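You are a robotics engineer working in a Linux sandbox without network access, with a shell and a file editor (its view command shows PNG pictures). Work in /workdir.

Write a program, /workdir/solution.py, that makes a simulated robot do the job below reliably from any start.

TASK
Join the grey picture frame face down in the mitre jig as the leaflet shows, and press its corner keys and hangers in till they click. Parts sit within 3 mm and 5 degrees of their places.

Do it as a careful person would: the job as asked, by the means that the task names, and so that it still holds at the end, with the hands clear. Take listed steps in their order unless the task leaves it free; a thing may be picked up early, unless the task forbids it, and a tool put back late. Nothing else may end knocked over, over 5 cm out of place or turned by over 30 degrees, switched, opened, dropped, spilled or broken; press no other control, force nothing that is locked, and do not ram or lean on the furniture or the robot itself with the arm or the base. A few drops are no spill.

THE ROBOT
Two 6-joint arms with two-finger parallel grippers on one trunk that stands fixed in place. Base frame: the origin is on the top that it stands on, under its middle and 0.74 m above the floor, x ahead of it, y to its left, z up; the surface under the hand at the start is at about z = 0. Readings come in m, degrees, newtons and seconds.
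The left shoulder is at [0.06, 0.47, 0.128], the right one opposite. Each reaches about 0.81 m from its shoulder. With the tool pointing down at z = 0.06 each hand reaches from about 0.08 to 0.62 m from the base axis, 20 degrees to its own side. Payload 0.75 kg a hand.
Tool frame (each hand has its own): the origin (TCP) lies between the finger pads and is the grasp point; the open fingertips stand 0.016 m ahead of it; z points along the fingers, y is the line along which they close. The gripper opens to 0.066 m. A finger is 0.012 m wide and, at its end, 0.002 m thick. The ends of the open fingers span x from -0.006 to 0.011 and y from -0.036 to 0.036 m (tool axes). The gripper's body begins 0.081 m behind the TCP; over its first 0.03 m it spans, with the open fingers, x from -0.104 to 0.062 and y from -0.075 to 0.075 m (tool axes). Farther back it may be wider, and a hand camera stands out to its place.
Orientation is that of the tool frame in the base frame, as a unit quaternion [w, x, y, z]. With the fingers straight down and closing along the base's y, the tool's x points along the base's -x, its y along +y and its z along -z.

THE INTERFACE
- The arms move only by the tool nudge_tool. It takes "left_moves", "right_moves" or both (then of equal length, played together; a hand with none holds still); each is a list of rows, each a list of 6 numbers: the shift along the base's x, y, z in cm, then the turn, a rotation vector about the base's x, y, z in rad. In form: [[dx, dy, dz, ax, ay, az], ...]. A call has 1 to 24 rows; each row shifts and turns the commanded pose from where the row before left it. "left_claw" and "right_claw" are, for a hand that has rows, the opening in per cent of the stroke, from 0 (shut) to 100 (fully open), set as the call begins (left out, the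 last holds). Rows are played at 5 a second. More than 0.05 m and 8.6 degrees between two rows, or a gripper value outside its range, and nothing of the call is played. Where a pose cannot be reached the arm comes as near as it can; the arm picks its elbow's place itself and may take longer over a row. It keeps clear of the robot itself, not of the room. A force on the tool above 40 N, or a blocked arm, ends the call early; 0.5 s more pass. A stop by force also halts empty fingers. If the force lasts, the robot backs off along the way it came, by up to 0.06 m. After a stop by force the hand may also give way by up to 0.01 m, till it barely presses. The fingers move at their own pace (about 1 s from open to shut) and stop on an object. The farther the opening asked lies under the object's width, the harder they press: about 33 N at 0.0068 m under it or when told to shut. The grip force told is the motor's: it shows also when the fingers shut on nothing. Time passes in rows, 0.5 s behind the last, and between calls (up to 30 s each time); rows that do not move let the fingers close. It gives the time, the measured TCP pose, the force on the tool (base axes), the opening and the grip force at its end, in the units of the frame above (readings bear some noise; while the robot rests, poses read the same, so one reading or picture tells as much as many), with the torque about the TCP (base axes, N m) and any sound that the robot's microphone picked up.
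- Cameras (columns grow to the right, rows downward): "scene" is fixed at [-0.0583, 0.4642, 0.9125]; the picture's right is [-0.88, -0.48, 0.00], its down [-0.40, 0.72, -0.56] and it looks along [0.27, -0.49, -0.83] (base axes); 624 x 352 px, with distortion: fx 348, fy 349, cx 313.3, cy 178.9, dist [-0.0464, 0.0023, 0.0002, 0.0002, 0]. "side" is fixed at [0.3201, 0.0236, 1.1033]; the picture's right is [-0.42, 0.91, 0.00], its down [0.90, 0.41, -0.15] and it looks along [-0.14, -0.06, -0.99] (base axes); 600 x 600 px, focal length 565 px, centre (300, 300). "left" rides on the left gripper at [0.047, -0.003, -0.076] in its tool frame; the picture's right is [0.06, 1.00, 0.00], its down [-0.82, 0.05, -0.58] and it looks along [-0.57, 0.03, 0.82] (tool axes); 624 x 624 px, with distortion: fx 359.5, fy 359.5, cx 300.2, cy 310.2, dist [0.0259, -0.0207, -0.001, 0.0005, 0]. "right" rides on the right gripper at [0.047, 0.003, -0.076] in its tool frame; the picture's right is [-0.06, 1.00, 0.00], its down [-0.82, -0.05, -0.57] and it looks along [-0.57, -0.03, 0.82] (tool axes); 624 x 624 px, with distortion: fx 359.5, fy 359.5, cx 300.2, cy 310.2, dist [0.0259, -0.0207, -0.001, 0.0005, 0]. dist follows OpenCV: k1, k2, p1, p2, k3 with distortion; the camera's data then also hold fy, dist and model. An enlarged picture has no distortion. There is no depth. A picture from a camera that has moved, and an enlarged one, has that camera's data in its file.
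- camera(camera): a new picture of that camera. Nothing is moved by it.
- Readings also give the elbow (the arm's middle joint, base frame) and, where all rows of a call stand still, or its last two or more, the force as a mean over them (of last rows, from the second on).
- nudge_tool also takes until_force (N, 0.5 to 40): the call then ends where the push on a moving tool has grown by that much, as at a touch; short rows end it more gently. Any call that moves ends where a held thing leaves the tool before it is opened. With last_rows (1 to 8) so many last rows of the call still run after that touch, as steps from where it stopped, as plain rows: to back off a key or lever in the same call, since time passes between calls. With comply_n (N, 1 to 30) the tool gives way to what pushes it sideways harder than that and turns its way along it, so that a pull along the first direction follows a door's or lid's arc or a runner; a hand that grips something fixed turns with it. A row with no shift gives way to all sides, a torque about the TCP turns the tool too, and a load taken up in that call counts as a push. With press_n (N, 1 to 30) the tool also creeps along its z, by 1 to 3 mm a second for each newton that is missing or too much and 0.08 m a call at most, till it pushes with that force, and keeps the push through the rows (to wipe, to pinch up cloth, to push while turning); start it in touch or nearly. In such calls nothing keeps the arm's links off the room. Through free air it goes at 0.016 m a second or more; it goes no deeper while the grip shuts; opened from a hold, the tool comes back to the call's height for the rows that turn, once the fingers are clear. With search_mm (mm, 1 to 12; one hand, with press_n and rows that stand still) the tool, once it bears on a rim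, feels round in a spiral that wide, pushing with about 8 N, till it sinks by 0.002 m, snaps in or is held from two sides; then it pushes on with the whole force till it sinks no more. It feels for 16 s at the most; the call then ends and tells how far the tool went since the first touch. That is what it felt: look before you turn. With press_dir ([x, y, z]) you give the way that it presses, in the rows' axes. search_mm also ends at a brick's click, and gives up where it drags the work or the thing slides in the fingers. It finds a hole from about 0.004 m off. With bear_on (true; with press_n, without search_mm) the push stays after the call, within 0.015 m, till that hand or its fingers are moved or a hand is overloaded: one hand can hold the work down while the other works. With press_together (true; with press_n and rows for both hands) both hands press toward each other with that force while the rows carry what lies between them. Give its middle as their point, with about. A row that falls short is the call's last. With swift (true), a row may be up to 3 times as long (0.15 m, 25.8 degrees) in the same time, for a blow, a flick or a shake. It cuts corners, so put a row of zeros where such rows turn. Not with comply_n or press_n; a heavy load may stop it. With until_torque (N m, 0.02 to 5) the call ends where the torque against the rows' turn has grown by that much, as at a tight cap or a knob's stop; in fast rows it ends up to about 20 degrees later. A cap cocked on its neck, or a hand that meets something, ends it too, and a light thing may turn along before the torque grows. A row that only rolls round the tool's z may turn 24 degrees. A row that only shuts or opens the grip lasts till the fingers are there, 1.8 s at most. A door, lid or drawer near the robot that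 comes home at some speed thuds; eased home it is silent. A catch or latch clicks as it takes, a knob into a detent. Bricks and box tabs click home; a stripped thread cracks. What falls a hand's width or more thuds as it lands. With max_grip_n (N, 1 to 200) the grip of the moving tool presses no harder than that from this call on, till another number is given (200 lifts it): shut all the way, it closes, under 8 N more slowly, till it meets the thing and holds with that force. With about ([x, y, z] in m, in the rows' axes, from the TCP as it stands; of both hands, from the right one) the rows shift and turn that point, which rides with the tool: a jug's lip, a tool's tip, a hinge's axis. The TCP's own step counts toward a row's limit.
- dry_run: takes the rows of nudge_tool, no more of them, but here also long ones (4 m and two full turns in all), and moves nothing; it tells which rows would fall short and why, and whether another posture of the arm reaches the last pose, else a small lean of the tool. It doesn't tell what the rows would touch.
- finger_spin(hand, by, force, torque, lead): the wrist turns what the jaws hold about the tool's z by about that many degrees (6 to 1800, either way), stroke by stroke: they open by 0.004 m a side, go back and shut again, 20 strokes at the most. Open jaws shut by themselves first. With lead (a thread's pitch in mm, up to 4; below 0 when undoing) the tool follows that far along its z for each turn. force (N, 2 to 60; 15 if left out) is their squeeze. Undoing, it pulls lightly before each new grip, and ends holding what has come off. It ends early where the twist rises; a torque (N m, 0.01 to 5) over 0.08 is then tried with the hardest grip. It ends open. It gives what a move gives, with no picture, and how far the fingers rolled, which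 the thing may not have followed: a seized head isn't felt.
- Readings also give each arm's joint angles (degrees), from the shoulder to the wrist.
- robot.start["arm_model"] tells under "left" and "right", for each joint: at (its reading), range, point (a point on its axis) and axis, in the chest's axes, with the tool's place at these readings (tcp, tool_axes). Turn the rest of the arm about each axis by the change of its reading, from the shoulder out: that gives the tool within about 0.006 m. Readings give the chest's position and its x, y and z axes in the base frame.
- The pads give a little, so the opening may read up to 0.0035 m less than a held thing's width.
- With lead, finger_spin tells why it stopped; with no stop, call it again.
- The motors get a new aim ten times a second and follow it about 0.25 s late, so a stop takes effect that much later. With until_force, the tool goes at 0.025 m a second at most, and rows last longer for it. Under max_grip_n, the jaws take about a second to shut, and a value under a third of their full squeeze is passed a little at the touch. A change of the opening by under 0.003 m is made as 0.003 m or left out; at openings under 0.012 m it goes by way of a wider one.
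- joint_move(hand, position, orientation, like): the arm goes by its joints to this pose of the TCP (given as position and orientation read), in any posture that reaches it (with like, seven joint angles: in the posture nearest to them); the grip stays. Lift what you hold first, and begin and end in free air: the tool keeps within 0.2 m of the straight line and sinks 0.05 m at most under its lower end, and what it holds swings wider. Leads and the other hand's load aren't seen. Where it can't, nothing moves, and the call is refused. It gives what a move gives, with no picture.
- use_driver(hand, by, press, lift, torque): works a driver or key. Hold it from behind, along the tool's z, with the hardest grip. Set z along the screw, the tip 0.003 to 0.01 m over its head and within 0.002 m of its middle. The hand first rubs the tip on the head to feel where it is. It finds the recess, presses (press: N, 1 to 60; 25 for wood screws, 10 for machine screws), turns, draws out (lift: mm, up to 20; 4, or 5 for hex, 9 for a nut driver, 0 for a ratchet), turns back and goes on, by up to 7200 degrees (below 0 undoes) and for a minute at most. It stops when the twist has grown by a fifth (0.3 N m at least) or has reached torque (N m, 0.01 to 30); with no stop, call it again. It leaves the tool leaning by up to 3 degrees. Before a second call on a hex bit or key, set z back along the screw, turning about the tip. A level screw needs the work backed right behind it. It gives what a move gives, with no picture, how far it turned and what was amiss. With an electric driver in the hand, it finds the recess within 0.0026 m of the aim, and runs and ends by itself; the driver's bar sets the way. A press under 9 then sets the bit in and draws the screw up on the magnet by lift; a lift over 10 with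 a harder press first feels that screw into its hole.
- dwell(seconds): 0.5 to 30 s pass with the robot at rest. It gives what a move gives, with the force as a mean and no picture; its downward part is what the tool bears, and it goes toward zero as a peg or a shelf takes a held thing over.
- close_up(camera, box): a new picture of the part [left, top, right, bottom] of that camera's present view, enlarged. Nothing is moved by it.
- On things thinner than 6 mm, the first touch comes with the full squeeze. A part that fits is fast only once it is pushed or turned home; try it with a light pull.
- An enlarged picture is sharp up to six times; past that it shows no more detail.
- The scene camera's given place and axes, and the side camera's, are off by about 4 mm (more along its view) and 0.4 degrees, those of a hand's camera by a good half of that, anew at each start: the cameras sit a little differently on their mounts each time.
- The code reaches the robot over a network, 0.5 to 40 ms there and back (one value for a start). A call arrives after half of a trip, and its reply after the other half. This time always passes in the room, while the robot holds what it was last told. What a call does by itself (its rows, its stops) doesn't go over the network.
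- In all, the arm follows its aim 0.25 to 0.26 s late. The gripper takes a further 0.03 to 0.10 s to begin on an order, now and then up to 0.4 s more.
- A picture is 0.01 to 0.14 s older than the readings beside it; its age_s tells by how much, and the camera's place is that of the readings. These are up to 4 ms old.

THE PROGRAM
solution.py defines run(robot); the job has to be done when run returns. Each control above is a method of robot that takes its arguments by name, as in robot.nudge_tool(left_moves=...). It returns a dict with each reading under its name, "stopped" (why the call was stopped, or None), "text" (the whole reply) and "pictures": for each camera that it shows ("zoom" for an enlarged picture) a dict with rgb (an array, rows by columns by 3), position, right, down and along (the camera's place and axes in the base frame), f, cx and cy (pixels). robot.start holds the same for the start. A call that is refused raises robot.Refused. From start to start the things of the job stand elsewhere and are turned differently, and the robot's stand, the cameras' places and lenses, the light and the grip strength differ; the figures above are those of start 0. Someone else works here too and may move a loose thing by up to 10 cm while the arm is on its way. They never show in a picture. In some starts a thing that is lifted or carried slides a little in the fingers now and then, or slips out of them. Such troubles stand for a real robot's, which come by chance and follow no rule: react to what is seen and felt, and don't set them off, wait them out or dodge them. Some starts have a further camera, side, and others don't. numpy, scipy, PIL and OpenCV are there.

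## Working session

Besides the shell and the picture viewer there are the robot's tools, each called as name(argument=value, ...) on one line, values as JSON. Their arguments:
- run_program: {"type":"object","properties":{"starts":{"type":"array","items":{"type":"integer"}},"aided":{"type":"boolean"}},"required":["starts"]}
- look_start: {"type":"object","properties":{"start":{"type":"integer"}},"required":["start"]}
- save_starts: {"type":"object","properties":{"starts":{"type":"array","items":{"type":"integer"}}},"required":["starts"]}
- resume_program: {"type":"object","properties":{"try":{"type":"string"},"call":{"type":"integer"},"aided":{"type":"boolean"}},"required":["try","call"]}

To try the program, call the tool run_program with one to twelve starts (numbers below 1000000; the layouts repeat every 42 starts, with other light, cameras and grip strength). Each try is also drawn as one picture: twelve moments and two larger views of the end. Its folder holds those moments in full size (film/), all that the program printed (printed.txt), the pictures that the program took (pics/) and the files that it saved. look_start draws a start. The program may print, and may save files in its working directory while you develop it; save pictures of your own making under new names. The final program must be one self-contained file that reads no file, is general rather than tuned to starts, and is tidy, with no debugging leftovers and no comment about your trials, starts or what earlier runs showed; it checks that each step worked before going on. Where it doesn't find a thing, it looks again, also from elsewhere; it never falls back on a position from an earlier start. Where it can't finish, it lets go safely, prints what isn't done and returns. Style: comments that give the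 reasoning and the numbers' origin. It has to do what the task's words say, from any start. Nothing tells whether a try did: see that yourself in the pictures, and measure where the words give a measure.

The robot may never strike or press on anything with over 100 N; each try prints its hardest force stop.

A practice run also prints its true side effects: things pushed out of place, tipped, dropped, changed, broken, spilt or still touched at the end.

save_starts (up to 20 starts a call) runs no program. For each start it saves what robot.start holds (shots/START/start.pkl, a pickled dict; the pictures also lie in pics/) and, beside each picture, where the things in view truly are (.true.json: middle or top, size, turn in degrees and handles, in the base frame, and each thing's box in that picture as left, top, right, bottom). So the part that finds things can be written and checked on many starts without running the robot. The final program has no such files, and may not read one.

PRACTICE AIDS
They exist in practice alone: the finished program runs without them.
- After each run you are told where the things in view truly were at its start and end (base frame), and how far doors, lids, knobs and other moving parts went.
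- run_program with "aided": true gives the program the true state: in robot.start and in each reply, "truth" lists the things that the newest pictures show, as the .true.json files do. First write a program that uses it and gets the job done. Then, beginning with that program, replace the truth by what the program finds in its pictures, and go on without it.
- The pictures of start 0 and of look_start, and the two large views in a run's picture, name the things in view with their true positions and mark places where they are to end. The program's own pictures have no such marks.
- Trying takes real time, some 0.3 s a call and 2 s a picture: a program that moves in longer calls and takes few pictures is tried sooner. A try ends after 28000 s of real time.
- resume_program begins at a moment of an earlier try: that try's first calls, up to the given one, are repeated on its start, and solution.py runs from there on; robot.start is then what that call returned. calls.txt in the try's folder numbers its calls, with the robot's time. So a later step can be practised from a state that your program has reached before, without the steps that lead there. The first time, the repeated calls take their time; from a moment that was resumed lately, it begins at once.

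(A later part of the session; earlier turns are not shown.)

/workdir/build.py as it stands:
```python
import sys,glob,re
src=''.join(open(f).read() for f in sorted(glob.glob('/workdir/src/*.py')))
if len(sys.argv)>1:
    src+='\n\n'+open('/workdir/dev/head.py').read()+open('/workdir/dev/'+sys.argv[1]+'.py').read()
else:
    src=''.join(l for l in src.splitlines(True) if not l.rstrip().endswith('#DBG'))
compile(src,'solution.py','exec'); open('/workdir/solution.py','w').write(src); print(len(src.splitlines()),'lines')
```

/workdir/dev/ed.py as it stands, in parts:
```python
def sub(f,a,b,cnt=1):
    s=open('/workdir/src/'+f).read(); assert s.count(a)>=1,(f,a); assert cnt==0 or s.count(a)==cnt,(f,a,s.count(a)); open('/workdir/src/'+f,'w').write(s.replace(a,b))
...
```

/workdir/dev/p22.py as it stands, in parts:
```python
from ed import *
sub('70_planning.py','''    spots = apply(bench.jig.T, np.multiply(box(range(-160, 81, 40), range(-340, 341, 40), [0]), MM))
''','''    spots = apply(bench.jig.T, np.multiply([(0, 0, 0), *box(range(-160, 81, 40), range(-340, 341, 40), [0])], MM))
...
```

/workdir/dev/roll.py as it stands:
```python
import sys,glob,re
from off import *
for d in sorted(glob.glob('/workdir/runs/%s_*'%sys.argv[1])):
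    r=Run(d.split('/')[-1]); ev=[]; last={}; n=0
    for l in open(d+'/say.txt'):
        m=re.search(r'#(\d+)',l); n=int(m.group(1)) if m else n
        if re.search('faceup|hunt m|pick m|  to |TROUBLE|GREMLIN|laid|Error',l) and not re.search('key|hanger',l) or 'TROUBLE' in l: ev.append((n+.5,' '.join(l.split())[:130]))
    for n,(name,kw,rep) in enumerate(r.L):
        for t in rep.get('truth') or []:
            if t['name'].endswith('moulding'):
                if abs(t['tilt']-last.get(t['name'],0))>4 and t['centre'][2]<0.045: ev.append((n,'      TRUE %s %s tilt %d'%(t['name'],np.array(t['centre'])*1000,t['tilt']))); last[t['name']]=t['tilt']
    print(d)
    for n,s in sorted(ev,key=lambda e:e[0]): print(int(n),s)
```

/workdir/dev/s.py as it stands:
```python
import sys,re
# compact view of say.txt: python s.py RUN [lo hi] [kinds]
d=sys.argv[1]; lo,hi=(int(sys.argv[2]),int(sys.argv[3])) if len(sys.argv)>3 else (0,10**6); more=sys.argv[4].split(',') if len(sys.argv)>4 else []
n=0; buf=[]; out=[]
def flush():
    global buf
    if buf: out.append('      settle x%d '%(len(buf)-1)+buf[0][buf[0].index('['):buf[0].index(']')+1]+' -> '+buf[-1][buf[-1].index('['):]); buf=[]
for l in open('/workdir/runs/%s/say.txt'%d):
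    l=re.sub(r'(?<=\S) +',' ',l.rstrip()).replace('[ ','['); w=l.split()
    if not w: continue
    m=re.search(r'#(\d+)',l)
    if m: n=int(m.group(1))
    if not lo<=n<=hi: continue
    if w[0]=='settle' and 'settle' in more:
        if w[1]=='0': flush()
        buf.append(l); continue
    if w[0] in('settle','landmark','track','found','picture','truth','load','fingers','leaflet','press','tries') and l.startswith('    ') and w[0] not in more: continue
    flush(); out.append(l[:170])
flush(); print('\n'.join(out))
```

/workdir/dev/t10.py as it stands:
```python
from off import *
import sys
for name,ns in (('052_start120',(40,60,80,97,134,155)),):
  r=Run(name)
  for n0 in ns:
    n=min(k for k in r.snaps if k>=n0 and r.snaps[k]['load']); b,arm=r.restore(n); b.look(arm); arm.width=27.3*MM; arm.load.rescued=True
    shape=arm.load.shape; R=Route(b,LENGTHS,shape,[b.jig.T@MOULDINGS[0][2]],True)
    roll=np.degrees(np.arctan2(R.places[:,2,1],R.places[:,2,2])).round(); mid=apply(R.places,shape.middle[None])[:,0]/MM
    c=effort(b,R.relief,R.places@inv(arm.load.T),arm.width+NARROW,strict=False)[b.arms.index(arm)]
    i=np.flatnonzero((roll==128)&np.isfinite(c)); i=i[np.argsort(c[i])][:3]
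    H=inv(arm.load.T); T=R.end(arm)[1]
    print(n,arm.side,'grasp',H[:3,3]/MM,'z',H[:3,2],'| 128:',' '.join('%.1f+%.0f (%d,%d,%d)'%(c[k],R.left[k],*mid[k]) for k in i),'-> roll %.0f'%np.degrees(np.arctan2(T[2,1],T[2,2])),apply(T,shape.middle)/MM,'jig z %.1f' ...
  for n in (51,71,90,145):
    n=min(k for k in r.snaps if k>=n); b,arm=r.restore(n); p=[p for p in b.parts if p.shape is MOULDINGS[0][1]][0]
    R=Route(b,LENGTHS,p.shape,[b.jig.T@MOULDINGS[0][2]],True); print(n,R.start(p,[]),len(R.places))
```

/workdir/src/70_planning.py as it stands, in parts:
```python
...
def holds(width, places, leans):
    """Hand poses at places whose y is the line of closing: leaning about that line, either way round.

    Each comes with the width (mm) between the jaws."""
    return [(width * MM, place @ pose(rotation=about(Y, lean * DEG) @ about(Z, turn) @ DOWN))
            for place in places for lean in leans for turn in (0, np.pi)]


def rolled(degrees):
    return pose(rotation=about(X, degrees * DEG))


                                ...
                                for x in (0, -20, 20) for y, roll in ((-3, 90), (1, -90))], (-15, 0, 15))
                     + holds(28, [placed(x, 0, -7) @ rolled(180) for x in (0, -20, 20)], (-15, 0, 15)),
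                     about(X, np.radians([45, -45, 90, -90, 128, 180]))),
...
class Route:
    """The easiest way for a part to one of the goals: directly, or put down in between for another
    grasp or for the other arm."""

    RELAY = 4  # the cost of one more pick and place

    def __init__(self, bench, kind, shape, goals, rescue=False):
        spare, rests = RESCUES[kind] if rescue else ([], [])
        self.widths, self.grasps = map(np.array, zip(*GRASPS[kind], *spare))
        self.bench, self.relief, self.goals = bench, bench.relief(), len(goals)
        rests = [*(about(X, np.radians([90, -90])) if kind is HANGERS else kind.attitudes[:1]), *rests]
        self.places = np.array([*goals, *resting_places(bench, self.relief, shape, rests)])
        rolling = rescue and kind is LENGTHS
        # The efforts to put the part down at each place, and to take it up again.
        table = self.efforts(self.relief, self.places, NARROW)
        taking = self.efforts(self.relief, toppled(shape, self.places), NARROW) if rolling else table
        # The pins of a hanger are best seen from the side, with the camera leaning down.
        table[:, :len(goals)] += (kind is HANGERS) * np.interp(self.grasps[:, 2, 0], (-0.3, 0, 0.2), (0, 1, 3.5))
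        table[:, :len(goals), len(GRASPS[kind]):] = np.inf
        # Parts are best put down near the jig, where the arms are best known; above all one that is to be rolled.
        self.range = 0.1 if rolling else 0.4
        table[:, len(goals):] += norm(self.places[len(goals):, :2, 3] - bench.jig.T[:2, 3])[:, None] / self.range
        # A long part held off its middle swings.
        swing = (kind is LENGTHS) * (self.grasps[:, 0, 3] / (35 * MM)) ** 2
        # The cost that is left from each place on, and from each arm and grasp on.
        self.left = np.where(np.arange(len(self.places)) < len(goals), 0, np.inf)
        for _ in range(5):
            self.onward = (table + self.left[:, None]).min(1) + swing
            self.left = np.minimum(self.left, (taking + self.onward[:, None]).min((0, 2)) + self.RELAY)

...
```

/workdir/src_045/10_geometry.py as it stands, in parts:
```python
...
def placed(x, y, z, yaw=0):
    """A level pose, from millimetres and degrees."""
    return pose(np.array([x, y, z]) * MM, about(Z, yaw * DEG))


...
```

```bash
cd /workdir; cat src/55_search.py; cat src/60_bench.py
```

```text
# ----------------------------------------------------------------------------- finding a shape in a picture

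GRID = np.stack(np.meshgrid(np.arange(0.02, 0.66, 2 * MM), np.arange(-0.62, 0.62, 2 * MM), [0.0],
                            indexing="ij"), -1)[:, :, 0]


def top_view(view, image, height):
    """The image as it lies on a level plane, on a 2 mm grid over the table; zero where it is unseen."""
    return sample(image, view.project(apply(inv(view.pose), GRID + Z * height)))


def table_tones(views):
    """The table top's tones: it has the commonest hue among the brighter pixels around the work."""
    near = (abs(GRID[..., 0] - 0.265) < 0.165) & (abs(GRID[..., 1]) < 0.5)
    tones = np.vstack([top_view(view, view.tones, 0)[near & (top_view(view, view.valid, 0) > 0)] for view in views])
    tones = tones[tones[:, 0] > np.median(tones[:, 0]) - 0.2]
    counts, red, yellow = np.histogram2d(tones[:, 1], tones[:, 2], 120, [(-0.6, 0.6), (-0.4, 0.8)])
    i, j = np.unravel_index(cv2.GaussianBlur(counts, (0, 0), 2).argmax(), counts.shape)
    return np.median(tones[norm(tones[:, 1:] - (red[i], yellow[j]) - 0.005) < 0.04], axis=0)


def stencil(shape, T):
    """The footprint of shape at T, about the origin, as +1, with a 6 mm rim of -1/2 around it."""
    half = int(norm(apply(T, shape.corners)[:, :2]).max() / (2 * MM)) + 4
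    image = np.zeros((2 * half + 1,) * 2, np.float32)
    for corners in shape.solids[:shape.count]:
        cells = (apply(T, corners)[:, 1::-1] / (2 * MM) + half) * 8
        cv2.fillConvexPoly(image, cv2.convexHull(cells.round().astype(np.int32)), 1, shift=3)
    return 1.5 * image - 0.5 * cv2.dilate(image, np.ones((7, 7)))


def guesses(view, colour, height, rests, free):
    """Places where the free pixels of a colour match a footprint, as (shape, pose), the best first.

    rests lists the shapes and their attitudes. Scores count the area that is explained, so a
    long shape beats a short one that would fit inside it."""
    signed = top_view(view, (2 * view.mask(colour) - 1) * free, height)
    least = 0.2 * (stencil(*rests[-1]) > 0).sum()
    cells = np.argwhere(cv2.medianBlur(signed, 3) > 0)
    if len(cells) < least:
        return []
    rim = int(rests[0][0].radius / (2 * MM))
    window = tuple(map(slice, np.maximum(cells.min(0) - rim, 0), cells.max(0) + rim))
    signed, places, found = signed[window], GRID[window], []
    for shape, T in rests:
        score = cv2.filter2D(signed, -1, stencil(shape, T), borderType=cv2.BORDER_CONSTANT)
        peaks = (score == cv2.dilate(score, np.ones((15, 15)))) & (score > least)
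        found += [(s, shape, shifted(T, place)) for s, place in zip(score[peaks], places[peaks])]
    return [(shape, T) for _, shape, T in sorted(found, key=lambda guess: -guess[0])]


def hole_guesses(view, free):
    """Poses of a moulding that may lie any way up, from pairs of dark spots; the best first.

    Its end holes lie about level, so their spacing tells their height; the roll about them is tried out."""
    soft = cv2.GaussianBlur(view.tones[..., 0], (0, 0), 2.5)
    xx, xy, yy = (cv2.Sobel(soft, -1, 2 - k, k) for k in range(3))
    # An upright face takes on the table's hue, so the spots need only be near grey.
    grey = cv2.dilate(cv2.blur(view.mask("grey") * free, (5, 5)), np.ones((41, 41))) > 0.7
    pit = (xx + yy - np.hypot(xx - yy, 2 * xy)) * free * grey
    spots = np.argwhere((pit == cv2.dilate(pit, np.ones((9, 9)))) & (pit > 0.12))
    spots = spots[np.argsort(-pit[tuple(spots.T)])[:12], ::-1]
    eye, rays, found = view.pose[:3, 3], view.rays(spots) @ view.pose[:3, :3].T, []
    for (a, b), shape in itertools.product(itertools.permutations(rays / -rays[:, 2:], 2), LENGTHS.shapes):
        depth = norm(shape.holes[0] - shape.holes[1]) / norm(a - b)
        for roll in range(-120, 121, 15) if -15 * MM < eye[2] - depth < 75 * MM else ():
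            R = about(Z, np.arctan2(*(a - b)[1::-1])) @ about(X, roll * DEG)
            T = pose(eye + depth * a - R @ shape.holes[0], R)
            if R[:, 2] @ unit(a + b) < -0.2:
                found.append((outline_match(view, shape, inv(view.pose) @ T, "grey")[0], shape, T))
    return [(shape, T) for match, shape, T in sorted(found, key=lambda guess: -guess[0]) if match > 0.15]


def outline_match(view, shape, T, colour, covers=()):
    """How well the colour ends at the outline of shape (from -1 to 1), and the share of it in sight."""
    index, pixels, normals = visible_edges(view, shape, T, covers, outline=True)
    outer = ~shape.rim[index]
    if outer.sum() < 8:
        return 0.0, 0.0
    inside, outside = (sample(view.mask(colour), (pixels + step * normals)[outer, None]) for step in (-2.5, 3))
    return (inside - outside).mean(), len(index) / len(shape.edges(inv(T)[:3, 3], outline=True)[0])


def in_sight(view, points, covers):
    """Whether the picture shows all these points, given in the camera's frame."""
    nearer = points - 4 * MM * unit(points)
    return view.shows(view.project(points)).all() and not any(
        shape.hides(inv(T)[:3, 3], apply(inv(T), nearer)).any() for shape, T in covers)


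def identify(view, shape, T, covers):
    """The mouldings of that length that may lie at T: one if its holes are all plain to see, both if it
    plainly shows its face, which has no holes, and otherwise none."""
    drilled, plain = (m for _, m, _ in MOULDINGS if m.radius == shape.radius)
    face = unit(inv(T)[:3, 3] - shape.middle)[2] < -0.45
    points = apply(T, drilled.holes[:, None] + (np.outer([0, -8, 8], X) - 20 * Z * face) * MM)
    bright = sample(view.tones, view.project(points))[..., 0]
    dark = bright[:, 1:].min(1) - bright[:, 0] > 0.3
    if not in_sight(view, points.reshape(-1, 3), covers):
        return []
    if face:
        return [] if dark.any() else [drilled, plain]
    return [drilled if dark[2] else plain] if dark[:2].all() and dark[2] == dark[3] else []


def wrong_way_up(view, T, covers):
    """Whether a key that seems to lie at T shows its other face, which has the same outline.

    Round a pin the brightness changes in every direction, by 3 per cent a mm or more; on the smooth
    back it is about half a per cent, and a shadow's edge changes it in one direction only."""
    eye, steps, roughness = inv(T)[:3, 3], np.arange(-6, 6.1, 0.5), []
    patch = np.stack(np.meshgrid(steps, steps, [9 * (eye[2] > 0)]), -1)[:, :, 0]
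    disc = norm(patch[..., :2]) <= 4.5
    for pin in KEY_PINS:
        points = apply(T, (patch + pin) * MM)
        if abs(unit(eye - pin * MM)[2]) > 0.6 and in_sight(view, points[disc][::5], covers):
            bright = cv2.GaussianBlur(sample(view.tones, view.project(points))[..., 0], (0, 0), 1)
            slopes = np.stack(np.gradient(bright, 0.5), -1)[disc]
            roughness.append(np.linalg.eigvalsh(np.cov(slopes.T))[0] ** 0.5)
    return bool(roughness) and (min(roughness) > 0.024 if eye[2] > 0 else min(roughness) < 0.012)


# ----------------------------------------------------------------------------- what stands where

class Kind:
    """How to search for one sort of thing, of which the job has so many as number says.

    height (mm) is that of the plane on which its outline is drawn; attitudes are the ways that it is
    laid out, as rotation vectors in degrees; doubt is how far (mm, degrees) a guess may be off; swing is
    how far (degrees) it may be turned in the fingers all at once."""

    def __init__(self, name, number, colour, height, shapes, yaws, doubt, attitudes=(0 * X,), tumbles=(), swing=0):
        self.name, self.number, self.colour, self.height, self.shapes = name, number, colour, height * MM, shapes
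        self.doubt, self.swing = doubt, swing
        self.attitudes = [rot(turn * DEG) for turn in attitudes]
        # The poses to try: as it is laid out, and, with the tumbles, as it may lie after a fall.
        self.rests = [[(shape, pose(-R @ shape.middle, R)) for shape in shapes
                       for R in (about(Z, yaw * DEG) @ rot(turn * DEG) for yaw in yaws for turn in turns)]
                      for turns in (attitudes, [*attitudes, *tumbles])]


SQUARE = range(-28, 29, 4)
ANY_WAY = [tilt * about(Z, way * DEG) @ X for tilt in (45, 90, 135) for way in range(0, 360, 45)] + [180 * X]
JIGS = Kind("jig", 1, "orange", 25, [JIG], SQUARE, (10, 4))
BOARDS = Kind("board", 2, "wood", 6, [MOULDING_BOARD, FITTINGS_BOARD], SQUARE, (10, 4))
LENGTHS = Kind("moulding", 4, "grey", 20, [MOULDINGS[1][1], MOULDINGS[3][1]], range(0, 360, 5),
               ((4, 4, 4), (1.5, 1.5, 3)), tumbles=(180 * X, 90 * X, -90 * X))
# A key that isn't in holes rests on its pins and its corner, tipped by 18 degrees.
KEYS = Kind("corner key", 4, "white", 18, [KEY], range(0, 360, 15), ((4, 4, 5), (14, 14, 12)),
            (18 * unit(X - Y), 0 * X), ANY_WAY, 14)
HANGERS = Kind("hanger", 2, "brass", 10, [HANGER], range(0, 360, 15), ((4, 4, 4), (10, 6, 10)),
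               (90 * X, 180 * X, 0 * X), [turn for turn in ANY_WAY if turn[0] > -1], 28)


class Thing:
    """Something on the table at the pose T; for a part in the fingers, T is in the hand's frame."""

    def __init__(self, kind, shape, T, cov=None):
        self.kind, self.shape, self.T, self.cov = kind, shape, T, cov
        self.camera = None  # the pose of the camera that last measured it
        self.fit = None  # and how well it fitted there
        self.anchor = None  # for a part that sits in the jig: its pose in the jig's frame
        self.home = False  # whether it has clicked in
        self.setbacks = 0  # since it was picked up
        self.rescued = False  # whether it is held by a spare grasp
        self.promise = 0  # for a hint: how well worth a closer look it is
        self.missed = False  # whether a picture has failed to show it in its seat
        # Its edge points but for the pins, which may be down in holes.
        self.body = shape.points[(shape.points[:, 2] >= 0) | (kind is LENGTHS)]

    @property
    def middle(self):
        return apply(self.T, self.shape.middle)

    def seen_in(self, view):
        return self.camera is view.pose

    def tiny(self, view):
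        """Whether it is under 32 pixels across, too small to be measured."""
        return self.shape.radius * view.f < 16 * norm(self.middle - view.pose[:3, 3])

    def resting(self):
        """The poses within 25 degrees in which it would rest on a level surface, the nearest first."""
        R = self.T[:3, :3]
        ups = np.unique([*np.eye(3), *-np.eye(3), *(A[2].round(6) + 0 for A in self.kind.attitudes)], axis=0) @ R.T
        turns = [np.cross(up, Z) / np.sinc(np.arccos(min(up[2], 1)) / np.pi)
                 for up in sorted(ups, key=lambda up: -up[2]) if up[2] > np.cos(25 * DEG)]
        return [pose(self.middle, rot(turn) @ R) @ pose(-self.shape.middle) for turn in turns]

    def lies_at(self, point):
        return self.shape.distance(apply(inv(self.T), point)) < 10 * MM


def level_doubt(shape, T, doubt):
    """The covariance of a pose that is unsure along and about the room's axes, at the shape's middle."""
    return spread(*map(np.asarray, doubt), pose(shape.middle, T[:3, :3].T))


class Bench:
    """All that is known of the things on the table, kept up to date from the hands' cameras."""

    def __init__(self, robot):
        self.robot = robot
        self.calibration = Calibration({side: Chain(robot.start, side) for side in MOUNTS})
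        self.arms = [Arm(robot, side, self.calibration) for side in MOUNTS]
        self.landmarks, self.parts = [], []
        self.looks = 0
        self.fallen = set()  # the kinds of which a part may have fallen
        self.hints = []  # parts that were glimpsed, but not well enough to be sure of them
        self.taken = []  # places that seemed free, but where a part could not be put down
        # Until the leaflet is found, all the room that it might take up is kept clear.
        self.fixed = [(STANDS, np.eye(4)), *((LEAFLET, placed(420, y, 0)) for y in (-200, 200))]

    @property
    def jig(self):
        return next((thing for thing in self.landmarks if thing.kind is JIGS), None)

    @property
    def back(self):
        """The x of the leaflet's foot. From there on stand things that have nothing to do with the job."""
        return self.fixed[-1][1][0, 3]

    def relief(self, but=None):
        return Relief([*self.fixed, *((t.shape, t.T) for t in self.landmarks + self.parts if t is not but)])

    def covers(self, view, but=None):
        """What may hide a thing, in the camera's frame."""
        back, arm = inv(view.pose), view.arm
        return [(t.shape, arm.tips @ t.T if t is arm.load else back @ t.T)
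                for t in (*self.landmarks, *self.parts, arm.load) if t and t is not but]

    def calibrate(self, view):
        """Corrects the arm's errors by the landmarks in the picture."""
        calibration, side = self.calibration, view.arm.side
        calibration.move(side, view.q)
        fixed = False
        for landmark in self.landmarks:
            view.pose = view.arm.camera(view.q)
            ways, covers = list(calibration.expect(side, view.q, landmark, fixed)), self.covers(view, landmark)
            # One side of a board or one stop would fit anywhere, so it can't bear out a surprise.
            enough = 55 if landmark.kind is JIGS else 120
            count = len(visible_edges(view, landmark.shape, ways[0][1], covers)[0])
            tries = [(*way[:3], view.mask(landmark.kind.colour), 99) for way in ways[:1 + count // enough]]
            fit = landmark.fit = best_fit(view, landmark.shape, covers, tries)
            say('    landmark', landmark.kind.name, '%.2f %d' % (fit.score, fit.count), fit.attempt, difference(fit.T, ways[0][1]) / np.r_[[MM] * 3, [DEG] * 3])  #DBG
            if fit.score > 0.5 and fit.count >= 0.8 * enough * fit.attempt:
                calibration.correct(ways[fit.attempt], fit)
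                fixed |= fit.score > 0.65 and fit.count >= enough
        view.pose = view.arm.camera(view.q)
        for landmark in self.landmarks:
            landmark.T = calibration.landmark(landmark)

    def measure(self, view, thing, cov):
        """Fits a thing to the picture, resting flat if it can be."""
        covers, mask, back = self.covers(view, thing), view.mask(thing.kind.colour), inv(view.pose)
        level = level_doubt(thing.shape, thing.T, (99, (0.4, 0.4, 99)))
        flat = np.linalg.inv(np.linalg.inv(cov) + np.linalg.inv(level))
        ways = (mask, 99), (None, 4)  # from afar by its colour, and from close by on plain edges
        tries = [(0, back @ T, flat, *way) for T in thing.resting() for way in ways]
        if thing.anchor is None:
            # The highlights on brass are edges too, and would draw a hanger that is free to tip askew.
            tipped = cov + level_doubt(thing.shape, thing.T, (0, (3, 3, 0)))
            tries += [(0.1, back @ thing.T, tipped, *way) for way in ways[:1 + (thing.kind is not HANGERS)]]
        fit = best_fit(view, thing.shape, covers, tries)
< truncated 54 characters >ng.shape, fit.T, thing.kind.colour, covers)
        return fit

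    def turn_over(self, view, thing, fit):
        """The fit as it is, or, for a key that lies the other way up, a new one."""
        if thing.kind is not KEYS or not wrong_way_up(view, fit.T, self.covers(view, thing)):
            return fit
        thing.T = view.pose @ fit.T @ pose(9 * MM * Z, about(unit(X + Y), np.pi))
        say('  TURNED', thing.middle / MM, '%.2f' % thing.T[2, 2])  #DBG
        return self.measure(view, thing, level_doubt(KEY, thing.T, (3, 4)))

    def rivals(self, view, kind, free, fallen):
        """The ways in which a thing may lie at the best match of its footprint, each fitted to the picture."""
        rivals, most = [], 40 if fallen and kind is not LENGTHS else 2 + 2 * len(kind.attitudes) + 4 * fallen
        for shape, T in guesses(view, kind.colour, kind.height, kind.rests[fallen], free):
            thing = Thing(kind, shape, T)
            if not rivals or norm(thing.middle - rivals[0].middle) < 0.4 * shape.radius and all(
                    shape is not other.shape or angle(inv(T) @ other.T) > 22 * DEG for other in rivals):
                rivals.append(thing)
            if len(rivals) == most:
                break
        relief = rivals and self.relief()
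        for thing in rivals:
            if kind in (JIGS, BOARDS):
                thing.T = shifted(thing.T, -Z * thing.T[2, 3])
            else:  # along the line of sight to the lowest place where it fits
                sight = view.pose[:3, 3] - thing.middle - Z * kind.height
                places = shifted(thing.T, Z * kind.height + np.outer(np.arange(-20, 60) * MM, sight / sight[2]))
                thing.T = places[np.argmax(relief.clearance(places, thing.shape.points[::3], -4) >= 0)]
            doubt = kind.doubt if not fallen else (5, (7, 7, 5) if kind is LENGTHS else 15)
            thing.fit = self.measure(view, thing, level_doubt(thing.shape, thing.T, doubt))
        return rivals

    def rolled_mouldings(self, view, free):
        """Well-fitting mouldings that show their holes or their face, whichever way up they lie.

        One that was glimpsed from above is tried with its back and its face changed round as well."""
        hints = [hint for hint in self.hints if hint.kind is LENGTHS and hint.promise > 1.4
                 and sample(free, view.project(apply(inv(view.pose), hint.middle))[None, None]).all()]
        glimpsed = [(hint.shape, hint.T @ turn) for hint in hints[-2:]
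                    for turn in (np.eye(4), pose(-20 * MM * Z, about(Y, np.pi)))]
        things = [Thing(LENGTHS, shape, T) for shape, T in hole_guesses(view, free)[:12] + glimpsed]
        for thing in things:
            thing.fit = self.measure(view, thing, spread(5, np.array([10, 7, 5]), pose(thing.shape.middle)))
        return [t for t in things if t.fit.score > 0.6 and identify(view, t.shape, t.fit.T, self.covers(view))]

    def discover(self, view, kind):
        """Gives the things of a kind that the picture may show where nothing of their colour is known."""
        free = view.valid.astype(np.float32)
        known = [(t.shape, t.T) for t in self.landmarks + self.parts if t.kind is kind]
        for shape, T in known + self.fixed * (kind.colour != "wood"):
            free[view.silhouette(shape.solids, inv(view.pose) @ T, 4)] = 0
        misses, fallen = 0, kind in self.fallen and len(known) < kind.number
        for _ in range(6):
            rivals = self.rolled_mouldings(view, free) if fallen and kind is LENGTHS else []
            rivals = rivals or self.rivals(view, kind, free, fallen)
            if not rivals:
                return
            best = max(rivals, key=lambda thing: thing.fit.worth)
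            for shape, T in (best.shape, best.fit.T), (rivals[0].shape, inv(view.pose) @ rivals[0].T):
                free[view.silhouette(shape.solids, T, 3)] = 0
            best.fit = self.turn_over(view, best, best.fit)
            best.T, best.cov, best.camera = view.pose @ best.fit.T, best.fit.cov, view.pose
            say('    found', kind.name, best.middle / MM, ' '.join('%.2f/%.2f/%.2f%s' % (t.fit.score, t.fit.match, t.fit.share, '*' * (t is best)) for t in rivals[:8]))  #DBG
            if best.fit.quality > 0.9:
                yield best
            elif (misses := misses + 1) == 2:
                return

    def find_landmarks(self, view):
        for kind in JIGS, BOARDS:
            missing = [shape for shape in kind.shapes if all(shape is not t.shape for t in self.landmarks)]
            for thing in itertools.islice(self.discover(view, kind), len(missing)):
                if thing.shape in missing and thing.fit.score > 0.55 and min(thing.fit.match, thing.fit.share) > 0.5:
                    missing.remove(thing.shape)
                    self.calibration.add(thing, thing.T)
                    thing.T = self.calibration.landmark(thing)
                    self.landmarks.append(thing)
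                    self.calibrate(view)

    def find_leaflet(self, views):
        """It leans, so it has no footprint to match; its edges are tried at each place in all pictures."""
        feet = GRID[175:265:2, 195:425:3].reshape(-1, 3)  # the strip of table behind the jig
        places = pose(feet, about(Z, np.radians([[-3], [0], [3]]))).reshape(-1, 4, 4)
        edge, score = LEAFLET.points[::11], 0
        for view in views:
            signed = (2 * view.mask("white") - 1) * view.valid
            for step in 4 * MM, 12 * MM:
                inside, outside = (sample(signed, view.project(apply(inv(view.pose) @ places, edge + way)))
                                   for way in np.multiply.outer((step, -step), unit(LEAFLET.middle - edge)))
                score += np.minimum(inside, -outside).clip(0).sum(1)
        say('    leaflet', places[score.argmax(), :2, 3] / MM, score.max())  #DBG
        if score.max() > 25:
            self.fixed[1:] = [(LEAFLET, places[score.argmax()])]

    def put_on(self, ground, view, part, fit):
        """Moves a fitting's fit along the line of sight until it rests on the ground. Its distance, told by
        its size, is unsure by 2 per cent, the ground's height by 1.5 mm. Tells whether it can rest there."""
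        sight, shares = apply(fit.T, part.shape.middle), np.linspace(-0.06, 0.06, 31)
        places = view.pose @ shifted(fit.T, np.outer(shares, sight))
        gaps = (np.minimum(ground.clearance(places, part.body, -4), 0)
                + np.maximum(ground.clearance(places, part.shape.points, 4), 0))
        best = np.argmin((shares / 0.02) ** 2 + np.minimum((gaps / (1.5 * MM)) ** 2, 12))
        fit.slide = shares[best]  #DBG
        along = np.r_[0.01 * sight @ fit.T[:3, :3], 0, 0, 0]
        fit.T, fit.cov = inv(view.pose) @ places[best], fit.cov + np.outer(along, along)
        # It may lie partly on another fitting.
        crowded = any(p.kind is not LENGTHS and p is not part and 8 * MM < norm(p.middle - part.middle) < 45 * MM
                      for p in self.parts)
        return -4 * MM < gaps[best] < (12 if crowded else 4) * MM

    def follow(self, view, part, ground):
        """Refits a known part. A loose one that has plainly gone is forgotten, a seated one only noted."""
        seated = part.anchor is not None
        if seated:
            part.T, doubt = self.jig.T @ part.anchor, (1.2, 0.4 if part.kind is LENGTHS else 2)
            part.cov = np.zeros((6, 6))
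        else:
            # The arms' errors differ the more, the farther apart two pictures are taken.
            way = difference(view.pose, part.camera)
            doubt = np.multiply(min(1 + 15 * norm(way[:3]) + 3 * norm(way[3:]), 4), (1, 0.5))
        place, covers = inv(view.pose) @ part.T, self.covers(view, part)
        if part.home or part.tiny(view) or outline_match(view, part.shape, place, part.kind.colour, covers)[1] < 0.15:
            return
        fit = self.measure(view, part, part.cov + level_doubt(part.shape, part.T, doubt))
        if not seated:
            fit = self.turn_over(view, part, fit)
        if part.kind is LENGTHS:  # one that has been pushed along its length still fits by half
            shapes = identify(view, part.shape, fit.T, covers)
            possible = seated or fit.score > 0.64 and (part.shape in shapes or not shapes)
        else:
            possible = seated or self.put_on(ground, view, part, fit)
        T, near = view.pose @ fit.T, norm(apply(place, part.shape.middle)) < 0.25
        say('    track', part.kind.name, 'A' * seated, part.middle / MM, '%.2f/%.2f/%.2f' % (fit.score, fit.match, fit.share), difference(T, part.T) / np.r_[[MM] * 3, [DEG] * 3], '' if possible else 'IMPOSSIBLE')  #DBG
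        if fit.score > 0.5 and (seated or fit.match > 0.3) and possible:
            part.T, part.cov, part.camera, part.fit, part.missed = T, fit.cov, view.pose, fit, False
        elif seated:
            pinned = part.kind is LENGTHS and any(other.home for other in self.parts)
            part.missed |= near and fit.share > 0.5 and fit.score < 0.3 and not pinned
        elif fit.share > 0.4 and (fit.quality < 0.75 or near and not possible):
            say('  FORGET', part.kind.name, part.middle / MM, '%.2f/%.2f/%.2f' % (fit.score, fit.match, fit.share), possible)  #DBG
            self.forget(part)

    def search(self, view, kind, ground):
        """Takes in the parts of a kind that are new in the picture, as hints if they aren't plain to see.

        A fitting that fits poorly may have fallen over, so it is searched for anew as well."""
        poor = [part for part in self.parts if part.kind is kind is not LENGTHS and part.seen_in(view)
                and part.anchor is None and part.fit.quality < 1.3 and part.fit.share > 0.6]
        self.parts = [part for part in self.parts if part not in poor]
        for part in self.discover(view, kind):
            fit = part.fit
            shapes = identify(view, part.shape, fit.T, self.covers(view)) if kind is LENGTHS else [part.shape]
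            if len(shapes) > 1:  # a moulding that hides its holes is taken for the one that is missing
                say('    faceup', '%.2f/%.2f/%.2f' % (fit.score, fit.match, fit.share), part.middle / MM, part.T[2, :3], part.shape.radius)  #DBG
                shapes = [shape for shape in shapes if fit.score > 0.65 and fit.share > 0.85
                          and all(shape is not other.shape for other in self.parts)]
            sure = (shapes and fit.score > 0.55 and fit.share > 0.7 and not part.tiny(view)
                    and (fit.match > 0.45 or kind is LENGTHS and fit.score > 0.7)
                    and (kind is LENGTHS or self.put_on(ground, view, part, fit)))
            part.T, part.cov = view.pose @ fit.T, fit.cov
            old = next((old for old in poor if norm(old.middle - part.middle) < old.shape.radius), None)
            if old:
                if sure and fit.quality > old.fit.quality + 0.1:
                    say('  REFOUND', kind.name, difference(part.T, old.T) / np.r_[[MM] * 3, [DEG] * 3], '%.2f %.2f' % (old.fit.quality, fit.quality))  #DBG
                    old.T, old.cov, old.fit = part.T, part.cov, fit
            elif sure:  # there is only one of each moulding
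                part.shape = shapes[0]
                self.parts = [p for p in self.parts if kind is not LENGTHS or p.shape is not part.shape] + [part]
            else:
                self.hint(part, fit.quality - (part.middle[0] > self.back))
        self.parts += poor

    def track(self, view):
        """Follows the known parts, looks for new ones, and drops the hints that these explain."""
        ground = Relief([(thing.shape, thing.T) for thing in self.landmarks + self.parts
                         if thing.kind not in (KEYS, HANGERS) or thing.home])
        for part in list(self.parts):
            self.follow(view, part, ground)
        for kind in () if view.arm.load else (LENGTHS, KEYS, HANGERS):
            self.search(view, kind, ground)
        seen = [part for part in self.parts if part.seen_in(view)]
        self.hints = [hint for hint in self.hints
                      if not any(part.kind is hint.kind and part.lies_at(hint.middle) for part in seen)]

    def hint(self, part, promise=2):
        """Notes a place to look at; by default one where a part has lately been, which comes first."""
        part.promise = promise
        self.hints.append(part)

    def forget(self, part):
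        self.parts.remove(part)
        self.hint(part)

    def picture(self, arm):
        return self.robot.camera(camera=arm.side)["pictures"][arm.side]

    def look(self, arm):
        """Takes a picture with the arm's camera, and brings all that it shows up to date."""
        snapshot(self, arm)  #DBG
        view = arm.view(self.picture(arm))
        if arm.load:
            self.measure_load(view)
        self.calibrate(view)
        self.find_landmarks(view)
        self.track(view)
        self.looks += 1
        debug(self, view)  #DBG
        return view

    def measure_load(self, view):
        """The jaws square a part up along their y, but it may slide and swing between them."""
        arm, load = view.arm, view.arm.load
        mask, T = view.mask(load.kind.colour), arm.tips @ load.T
        # Each try: its handicap, the swing, how far (mm, degrees) it may be off, and how to look for edges.
        tries = [(0, 0, (1, 0.5, 1), (1, 1.5, 1), None, 3), (0.03, 0, (2, 1, 2), (1.5, 1.5, 1.5), None, 7),
                 (0.06, 0, (4, 1, 4), (2, 1, 2), mask, 99), (0.12, 0, (3, 1, 3), (3, 7, 3), mask, 99),
                 (0.2, 0, (10, 1, 8), (5, 18, 5), mask, 99)]
        if load.kind is HANGERS and abs(unit(apply(T, load.shape.middle)) @ T[:3, 2]) > np.cos(30 * DEG):
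            # Seen from right above it is a plain oblong, which tells little of its distance or its swing.
            tries = [(0, 0, (1, 0.5, 0.2), (0.3, 0.1, 1), None, 3), (0.06, 0, (4, 1, 0.3), (0.3, 0.1, 2), mask, 99)]
        tries += [(0.2, way * load.kind.swing, (3, 1, 3), (2, 7, 2), *how)
                  for way in (-1, 1) for how in ((mask, 99), (None, 7)) if load.kind.swing]
        tries = [(handicap, arm.tips @ pose(rotation=about(Y, swing * DEG)) @ load.T,
                  spread(np.array(shift), np.array(turn), inv(load.T)), *how)
                 for handicap, swing, shift, turn, *how in tries]
        tries += [(0.2, T @ placed(slide, 0, 0), spread(np.array([10, 1, 2]), 2), mask, 99)
                  for slide in (-20, 20, -40, 40, -60, 60) if load.kind is LENGTHS]
        fit = best_fit(view, load.shape, self.covers(view, load), tries)
        say('    load %.2f %d' % (fit.score, fit.count), difference(inv(arm.tips) @ fit.T, load.T) / np.r_[[MM] * 3, [DEG] * 3])  #DBG
        # A fit that has left the fingertips has run off along the line of sight.
        if fit.score > 0.45 and load.shape.distance(apply(inv(fit.T), arm.tips[:3, 3])) < 6 * MM:
            load.T = inv(arm.tips) @ fit.T
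```

```bash
cd /workdir/dev; cat > p23.py <<'E'
from ed import *
sub('70_planning','holds(28, [placed(x, 0, -7) @ rolled(180)','holds(28, [placed(x, 0, -10) @ rolled(180)')
sub('70_planning','''    RELAY = 4  # the cost of one more pick and place

''','')
sub('70_planning','''        # Parts are best put down near the jig, where the arms are best known; above all one that is to be rolled.
        self.range = 0.1 if rolling else 0.4
''','''        # Parts are best put down seldom, and near the jig, where the arms are best known; above all one that
        # is to be rolled. These are the cost of one more pick and place, and the distance that costs one.
        relay, self.range = (8, 0.1) if rolling else (4, 0.4)
''')
sub('70_planning','+ self.RELAY)','+ relay)')
E
cat ed.py; python p23.py && python t10.py; cd ..; python build.py e_one
```

```text
def sub(f,a,b,cnt=1):
    s=open('/workdir/src/'+f).read(); assert s.count(a)>=1,(f,a); assert cnt==0 or s.count(a)==cnt,(f,a,s.count(a)); open('/workdir/src/'+f,'w').write(s.replace(a,b))
def between(f,a,b,new):
    s=open('/workdir/src/'+f).read(); i=s.index(a); j=s.index(b,i) if b else len(s); open('/workdir/src/'+f,'w').write(s[:i]+new+s[j:])
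2199 linesTraceback (most recent call last):
  File "/workdir/dev/p23.py", line 2, in <module>
    sub('70_planning','holds(28, [placed(x, 0, -7) @ rolled(180)','holds(28, [placed(x, 0, -10) @ rolled(180)')
    ~~~^^^^^^^^^^^^^^^^^^^^^^^^^^^^^^^^^^^^^^^^^^^^^^^^^^^^^^^^^^^^^^^^^^^^^^^^^^^^^^^^^^^^^^^^^^^^^^^^^^^^^^^^
  File "/workdir/dev/ed.py", line 2, in sub
    s=open('/workdir/src/'+f).read(); assert s.count(a)>=1,(f,a); assert cnt==0 or s.count(a)==cnt,(f,a,s.count(a)); open('/workdir/src/'+f,'w').write(s.replace(a,b))
      ~~~~^^^^^^^^^^^^^^^^^^^
FileNotFoundError: [Errno 2] No such file or directory: '/workdir/src/70_planning'
```

```bash
cd /workdir/dev; sed -i "s/'70_planning'/'70_planning.py'/" p23.py; python p23.py && python t10.py; cd ..; python build.py e_one
```

```text
42 left grasp [-1.3  0.2 -4.7] z [0.0 0.0 1.0] | 128: 13.8+19 (134,152,17) 13.8+19 (135,192,17) 13.8+19 (134,112,17) -> roll 180 [293.0 -28.6  24.0] jig z 0.0
62 right grasp [20.2  0.1 -5.2] z [0.0 0.0 1.0] | 128: 11.0+19 (130,-167,17) 11.0+19 (131,-127,17) 11.0+19 (130,-207,17) -> roll 128 [292.3 -29.2  31.2] jig z 0.0
82 left grasp [-0.6  0.2 -4.4] z [-0.0  0.0  1.0] | 128: 14.0+19 (134,152,17) 14.0+19 (134,192,17) 14.0+19 (133,112,17) -> roll 180 [292.4 -29.3  24.0] jig z 0.0
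99 left grasp [-0.2  0.2 -5.8] z [-0.0  0.0  1.0] | 128: 7.2+19 (133,150,17) 7.2+19 (133,190,17) 7.3+19 (132,110,17) -> roll 128 [290.8 -11.5  31.2] jig z 0.0
136 right grasp [-0.8 -0.0 -4.3] z [0.0 0.0 1.0] | 128: 16.3+19 (129,-168,17) 16.3+19 (129,-208,17) 16.3+19 (291,-30,31) -> roll 180 [291.5 -30.1  24.0] jig z 0.0
157 left grasp [ 0.3 -0.1 -7.2] z [0.0 0.0 1.0] | 128: 3.4+19 (133,191,17) 3.4+19 (134,231,17) 3.6+19 (291,-29,31) -> roll 128 [291.3 -30.0  31.2] jig z 0.0
51 (np.float64(22.275517625915906), (np.int64(1), np.int64(89), np.int64(0))) 19
71 (np.float64(22.24884635993073), (np.int64(1), np.int64(89), np.int64(0))) 33
90 (np.float64(22.89330892787654), (np.int64(0), np.int64(88), np.int64(0))) 103
145 (np.float64(22.12578930925057), (np.int64(1), np.int64(88), np.int64(0))) 33
2198 lines
```

resume_program(try="049_start120", call=33, aided=true)

```text
start 120: the program ran to its end; ended at 467 s after 174 calls; force stops 0; side effects: none; picture: runs/053_start120/film.png
truly, at the start (base frame, m): plain long moulding middle [0.325, 0.244, 0.016], turned 1.0 degrees; plain short moulding middle [0.35, 0.364, 0.016], turned 167.0 degrees; drilled long moulding middle [0.213, 0.295, 0.016], turned 3.0 degrees; drilled short moulding middle [0.326, 0.184, 0.016], turned 1.0 degrees; corner key middle [0.362, -0.41, 0.012], turned -169.0 degrees; corner key middle [0.265, -0.309, 0.015], turned -1.0 degrees; corner key middle [0.296, -0.212, 0.012], turned 4.0 degrees; corner key middle [0.376, -0.347, 0.015], turned 134.0 degrees; bridge hanger middle [0.255, -0.393, 0.011], turned -19.0 degrees; bridge hanger middle [0.355, -0.27, 0.011], turned 56.0 degrees; mitre jig middle [0.29, -0.03, 0.014], turned -90.0 degrees; fittings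 board middle [0.31, -0.31, 0.009], turned -90.0 degrees; joining leaflet middle [0.585, -0.055, 0.133], turned -90.0 degrees; moulding board middle [0.324, 0.274, 0.003], turned -89.0 degrees; lantern plinth middle [0.597, -0.491, 0.012], turned -88.0 degrees
truly, at the end (base frame, m): plain long moulding middle [0.325, 0.244, 0.016], turned 1.0 degrees; plain short moulding middle [0.35, 0.364, 0.016], turned 167.0 degrees; drilled long moulding middle [0.366, -0.029, 0.024], turned 90.0 degrees; drilled short moulding middle [0.326, 0.184, 0.016], turned 1.0 degrees; corner key middle [0.362, -0.41, 0.012], turned -169.0 degrees; corner key middle [0.265, -0.309, 0.015], turned -1.0 degrees; corner key middle [0.296, -0.212, 0.012], turned 4.0 degrees; corner key middle [0.376, -0.347, 0.015], turned 134.0 degrees; bridge hanger middle [0.255, -0.393, 0.011], turned -19.0 degrees; bridge hanger middle [0.355, -0.27, 0.011], turned 56.0 degrees; mitre jig middle [0.29, -0.03, 0.014], turned -90.0 degrees; joining leaflet middle [0.585, -0.055, 0.133], turned -90.0 degrees; fittings board middle [0.31, -0.31, 0.009], turned -90.0 degrees; moulding board middle [0.324, 0.274, 0.003], turned -89.0 degrees
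```

```bash
cd /workdir; cp dev/final_045.py solution.py; cd dev; python roll.py 053
```

```text
/workdir/runs/053_start120
0       TRUE drilled long moulding [232.0 304.0  16.0] tilt 180
18 hunt moulding [252.1 323.0 23.5] 4
21 faceup 0.76/0.46/0.65 [238.0 303.9 10.6] [ 0.0 -0.0 -1.0] 0.1212270596855339
23 faceup 0.75/0.52/0.64 [248.7 315.7 8.7] [ 0.0 0.0 -1.0] 0.1212270596855339
27 hunt moulding [240.2 305.1 14.8] 3
27 faceup 0.87/0.76/1.00 [239.7 306.0 14.2] [ 0.0 -0.0 -1.0] 0.1212270596855339
31 pick moulding [239.7 306.0 14.2] cost 22.3 0 89 0
33 pick moulding [234.7 305.0 12.2] cost 21.3 0 89 0
40 to rest [300.9 -29.1 25.0] [96.2 96.2 46.9] hand z [ 0.8 -0.0 -0.6] x -0.0
44       TRUE drilled long moulding [287.0 -23.0  44.0] tilt 127
46       TRUE drilled long moulding [302.0 -22.0  24.0] tilt 180
52 hunt moulding [285.7 -29.5 28.0] 1
52 faceup 0.81/0.87/0.65 [305.1 -21.7 19.5] [ 0.0 -0.0 -1.0] 0.1212270596855339
55 faceup 0.89/0.12/0.50 [302.7 -18.1 6.0] [ 0.0 0.0 -1.0] 0.1212270596855339
57 faceup 0.82/0.44/0.92 [306.3 -22.0 21.5] [-0.0 -0.0 -1.0] 0.1212270596855339
61 pick moulding [306.3 -22.0 21.5] cost 26.1 1 88 0
64 pick moulding [304.4 -19.5 20.5] cost 25.1 1 88 0
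72 to rest [ 139.1 -167.8 11.0] [96.2 96.2 46.9] hand z [ 0.8 -0.0 -0.6] x 0.0
77       TRUE drilled long moulding [ 128.0 -175.0   29.0] tilt 128
85 hunt moulding [ 128.2 -168.1 13.7] 1
93 hunt moulding [ 138.1 -175.6 -3.2] 1
93 faceup 0.76/0.92/1.00 [ 138.0 -172.2 5.9] [ 0.0 -0.0 -1.0] 0.1212270596855339
95 pick moulding [ 138.0 -172.2 5.9] cost 22.2 1 88 0
97 pick moulding [ 137.5 -168.4 6.4] cost 21.2 1 88 0
102       TRUE drilled long moulding [ 136.0 -173.0   10.0] tilt 180
105 to rest [300.7 -30.5 25.0] [96.2 96.2 46.9] hand z [ 0.8 -0.0 -0.6] x 0.0
108       TRUE drilled long moulding [286.0 -34.0  44.0] tilt 127
111       TRUE drilled long moulding [289.0 -35.0  31.0] tilt 138
114       TRUE drilled long moulding [285.0 -35.0  31.0] tilt 124
115       TRUE drilled long moulding [281.0 -35.0  31.0] tilt 111
117       TRUE drilled long moulding [273.0 -35.0  28.0] tilt 90
118 hunt moulding [286.8 -29.9 29.1] 1
124 pick moulding [275.4 -36.2 25.5] cost 12.8 1 58 0
128 pick moulding [276.3 -34.3 26.6] cost 11.8 1 58 0
136 to rest [ 138.4 -168.9 24.0] [35.2 35.2 84.9] hand z [ 0.7 -0.0 -0.7] x 0.0
140       TRUE drilled long moulding [ 128.0 -171.0   29.0] tilt 47
142       TRUE drilled long moulding [ 126.0 -170.0   17.0] tilt 40
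144       TRUE drilled long moulding [ 119.0 -170.0   15.0] tilt 28
145       TRUE drilled long moulding [ 117.0 -170.0   14.0] tilt 20
147       TRUE drilled long moulding [ 119.0 -171.0   10.0] tilt 0
148 hunt moulding [ 122.3 -170.1 11.3] 1
150 pick moulding [ 120.4 -169.7 9.2] cost 0.7 1 4 0
152 pick moulding [ 120.4 -169.3 9.6] cost -0.3 1 4 0
159 to drilled long moulding [368.9 -32.1 34.0] [ 0.0 0.0 89.3] hand z [-0.0 -0.0 -1.0] x 0.0
170 laid [0.7 0.7 0.9]
```

```bash
cd /workdir; cmp solution.py dev/final_045.py && echo same; python dev/s.py 053_start120 33 52 settle,truth,load | cut -c1-170; echo ......; python dev/s.py 053_start120 64 85 settle,truth,load | cut -c1-170; echo ......; python dev/s.py 053_start120 97 118 settle,truth,load | cut -c1-170
```

```text
same
      truth drilled long moulding [232.0 304.0 16.0] 11.0 180 err [-0.1 0.1 -3.8] dyaw -1.2 tilt 179.7
  pick moulding [234.7 305.0 12.2] cost 21.3 0 89 0
      settle x1 [-5.8 1.7 25.5 0.0 0.2 0.3] -> [-0.9 0.6 0.5 0.0 0.0 -0.0] 0.6 [1.1 0.3 6.4]
      truth drilled long moulding [232.0 304.0 16.0] 11.0 180 err [-1.1 -0.4 -2.7] dyaw -1.2 tilt 179.4
      settle x1 [-1.9 1.0 17.4 0.0 0.0 0.0] -> [-1.0 0.6 -0.2 0.2 -0.1 -0.1] 0.6 [1.9 -0.2 7.1]
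  gripped 27.3
    load 0.79 121 [-0.9 -0.1 -0.5 0.5 0.3 -0.0]
      truth LOAD drilled long moulding [231.0 305.0 41.0] 11.0 180 err [-2.2 -0.8 -2.3] dyaw -1.2 tilt 178.9
  to rest [300.9 -29.1 25.0] [96.2 96.2 46.9] hand z [0.8 -0.0 -0.6] x -0.0
    load 0.77 122 [-0.6 0.3 1.4 0.2 -1.0 0.2]
      truth LOAD drilled long moulding [291.0 -21.0 65.0] 90.0 127 err [3.8 -8.3 -2.9] dyaw -0.6 tilt 128.0
      settle x1 [-0.7 4.5 -20.9 -0.0 -0.3 0.6] -> [0.7 0.5 0.8 -0.1 0.1 0.2] 0.6 [-1.8 16.6 2.0]
      settle x1 [0.7 0.4 -12.2 -0.1 0.1 0.2] -> [0.6 -0.3 -0.4 -0.1 -0.2 -0.0] 0.0 [0.1 -2.2 3.5]
== stage #52 t=232 wall 161 277MB ['drilled long moulding']
  hunt moulding [285.7 -29.5 28.0] 1
    faceup 0.81/0.87/0.65 [305.1 -21.7 19.5] [0.0 -0.0 -1.0] 0.1212270596855339
......
      truth drilled long moulding [302.0 -22.0 24.0] 91.0 180 err [-0.2 2.6 -3.5] dyaw -0.7 tilt 179.9
  pick moulding [304.4 -19.5 20.5] cost 25.1 1 88 0
      settle x2 [-2.5 0.2 21.9 0.7 -0.9 -0.5] -> [0.2 -0.4 -0.8 0.1 -0.1 0.2] 0.7 [2.9 6.5 4.6]
      truth drilled long moulding [302.0 -22.0 24.0] 91.0 180 err [-0.2 3.1 -3.3] dyaw -0.7 tilt 179.9
      settle x1 [-0.3 -0.5 17.1 0.1 -0.0 0.2] -> [0.4 0.4 0.1 -0.2 -0.1 -0.1] 0.3 [3.0 4.3 5.6]
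  gripped 27.3
    load 0.89 122 [0.2 0.0 -0.7 0.2 0.2 -0.1]
      truth LOAD drilled long moulding [301.0 -24.0 46.0] 91.0 179 err [0.4 3.2 -2.6] dyaw -0.9 tilt 179.5
  to rest [139.1 -167.8 11.0] [96.2 96.2 46.9] hand z [0.8 -0.0 -0.6] x 0.0
    load 0.83 121 [-0.2 0.4 1.4 -0.4 0.8 -0.1]
      truth LOAD drilled long moulding [130.0 -174.0 52.0] 91.0 128 err [1.0 6.3 -2.3] dyaw 0.0 tilt 127.7
      settle x1 [0.1 2.4 -22.5 0.3 0.5 -1.0] -> [1.9 0.3 0.8 0.2 -0.0 0.1] 1.0 [3.0 -8.0 3.8]
      settle x1 [1.9 0.3 -12.2 0.2 -0.0 0.1] -> [-0.2 0.5 -0.5 0.1 0.4 0.2] 0.0 [0.2 -5.8 5.4]
== stage #85 t=305 wall 225 277MB ['drilled long moulding']
  hunt moulding [128.2 -168.1 13.7] 1
......
      truth drilled long moulding [128.0 -173.0 18.0] 90.0 128 err [6.7 5.3 -11.6] dyaw -0.9 tilt 179.8
  pick moulding [137.5 -168.4 6.4] cost 21.2 1 88 0
      settle x1 [-3.4 0.2 22.6 -0.2 0.3 0.0] -> [0.6 -1.0 -0.0 0.2 0.2 -0.2] 0.6 [1.8 1.8 6.8]
      truth drilled long moulding [128.0 -173.0 18.0] 90.0 128 err [6.8 6.4 -11.9] dyaw -0.9 tilt 179.9
      settle x2 [-0.4 -1.4 18.2 0.2 -0.0 -0.1] -> [-1.0 -0.5 -1.1 -0.1 -0.4 0.0] 1.3 [-1.7 -10.3 -0.2]
  gripped 27.3
    load 0.85 121 [0.9 0.0 -0.6 0.4 -0.0 0.0]
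      truth LOAD drilled long moulding [136.0 -174.0 35.0] 90.0 180 err [-2.0 7.4 -3.5] dyaw -0.9 tilt 179.5
  to rest [300.7 -30.5 25.0] [96.2 96.2 46.9] hand z [0.8 -0.0 -0.6] x 0.0
    load 0.80 126 [1.8 0.1 1.1 0.4 0.9 -0.0]
      truth LOAD drilled long moulding [287.0 -35.0 64.0] 91.0 128 err [3.7 6.0 -2.5] dyaw -0.3 tilt 128.5
      settle x1 [-1.0 0.5 -20.3 -0.5 0.5 -0.7] -> [-1.5 0.0 -0.1 -0.1 -0.1 -0.5] 0.8 [1.0 -4.5 3.7]
      settle x2 [-1.5 0.0 -13.1 -0.1 -0.1 -0.5] -> [-0.4 0.1 -0.2 -0.4 0.1 0.2] 0.0 [-1.6 -2.7 5.1]
== stage #118 t=367 wall 287 277MB ['drilled long moulding']
  hunt moulding [286.8 -29.9 29.1] 1
```

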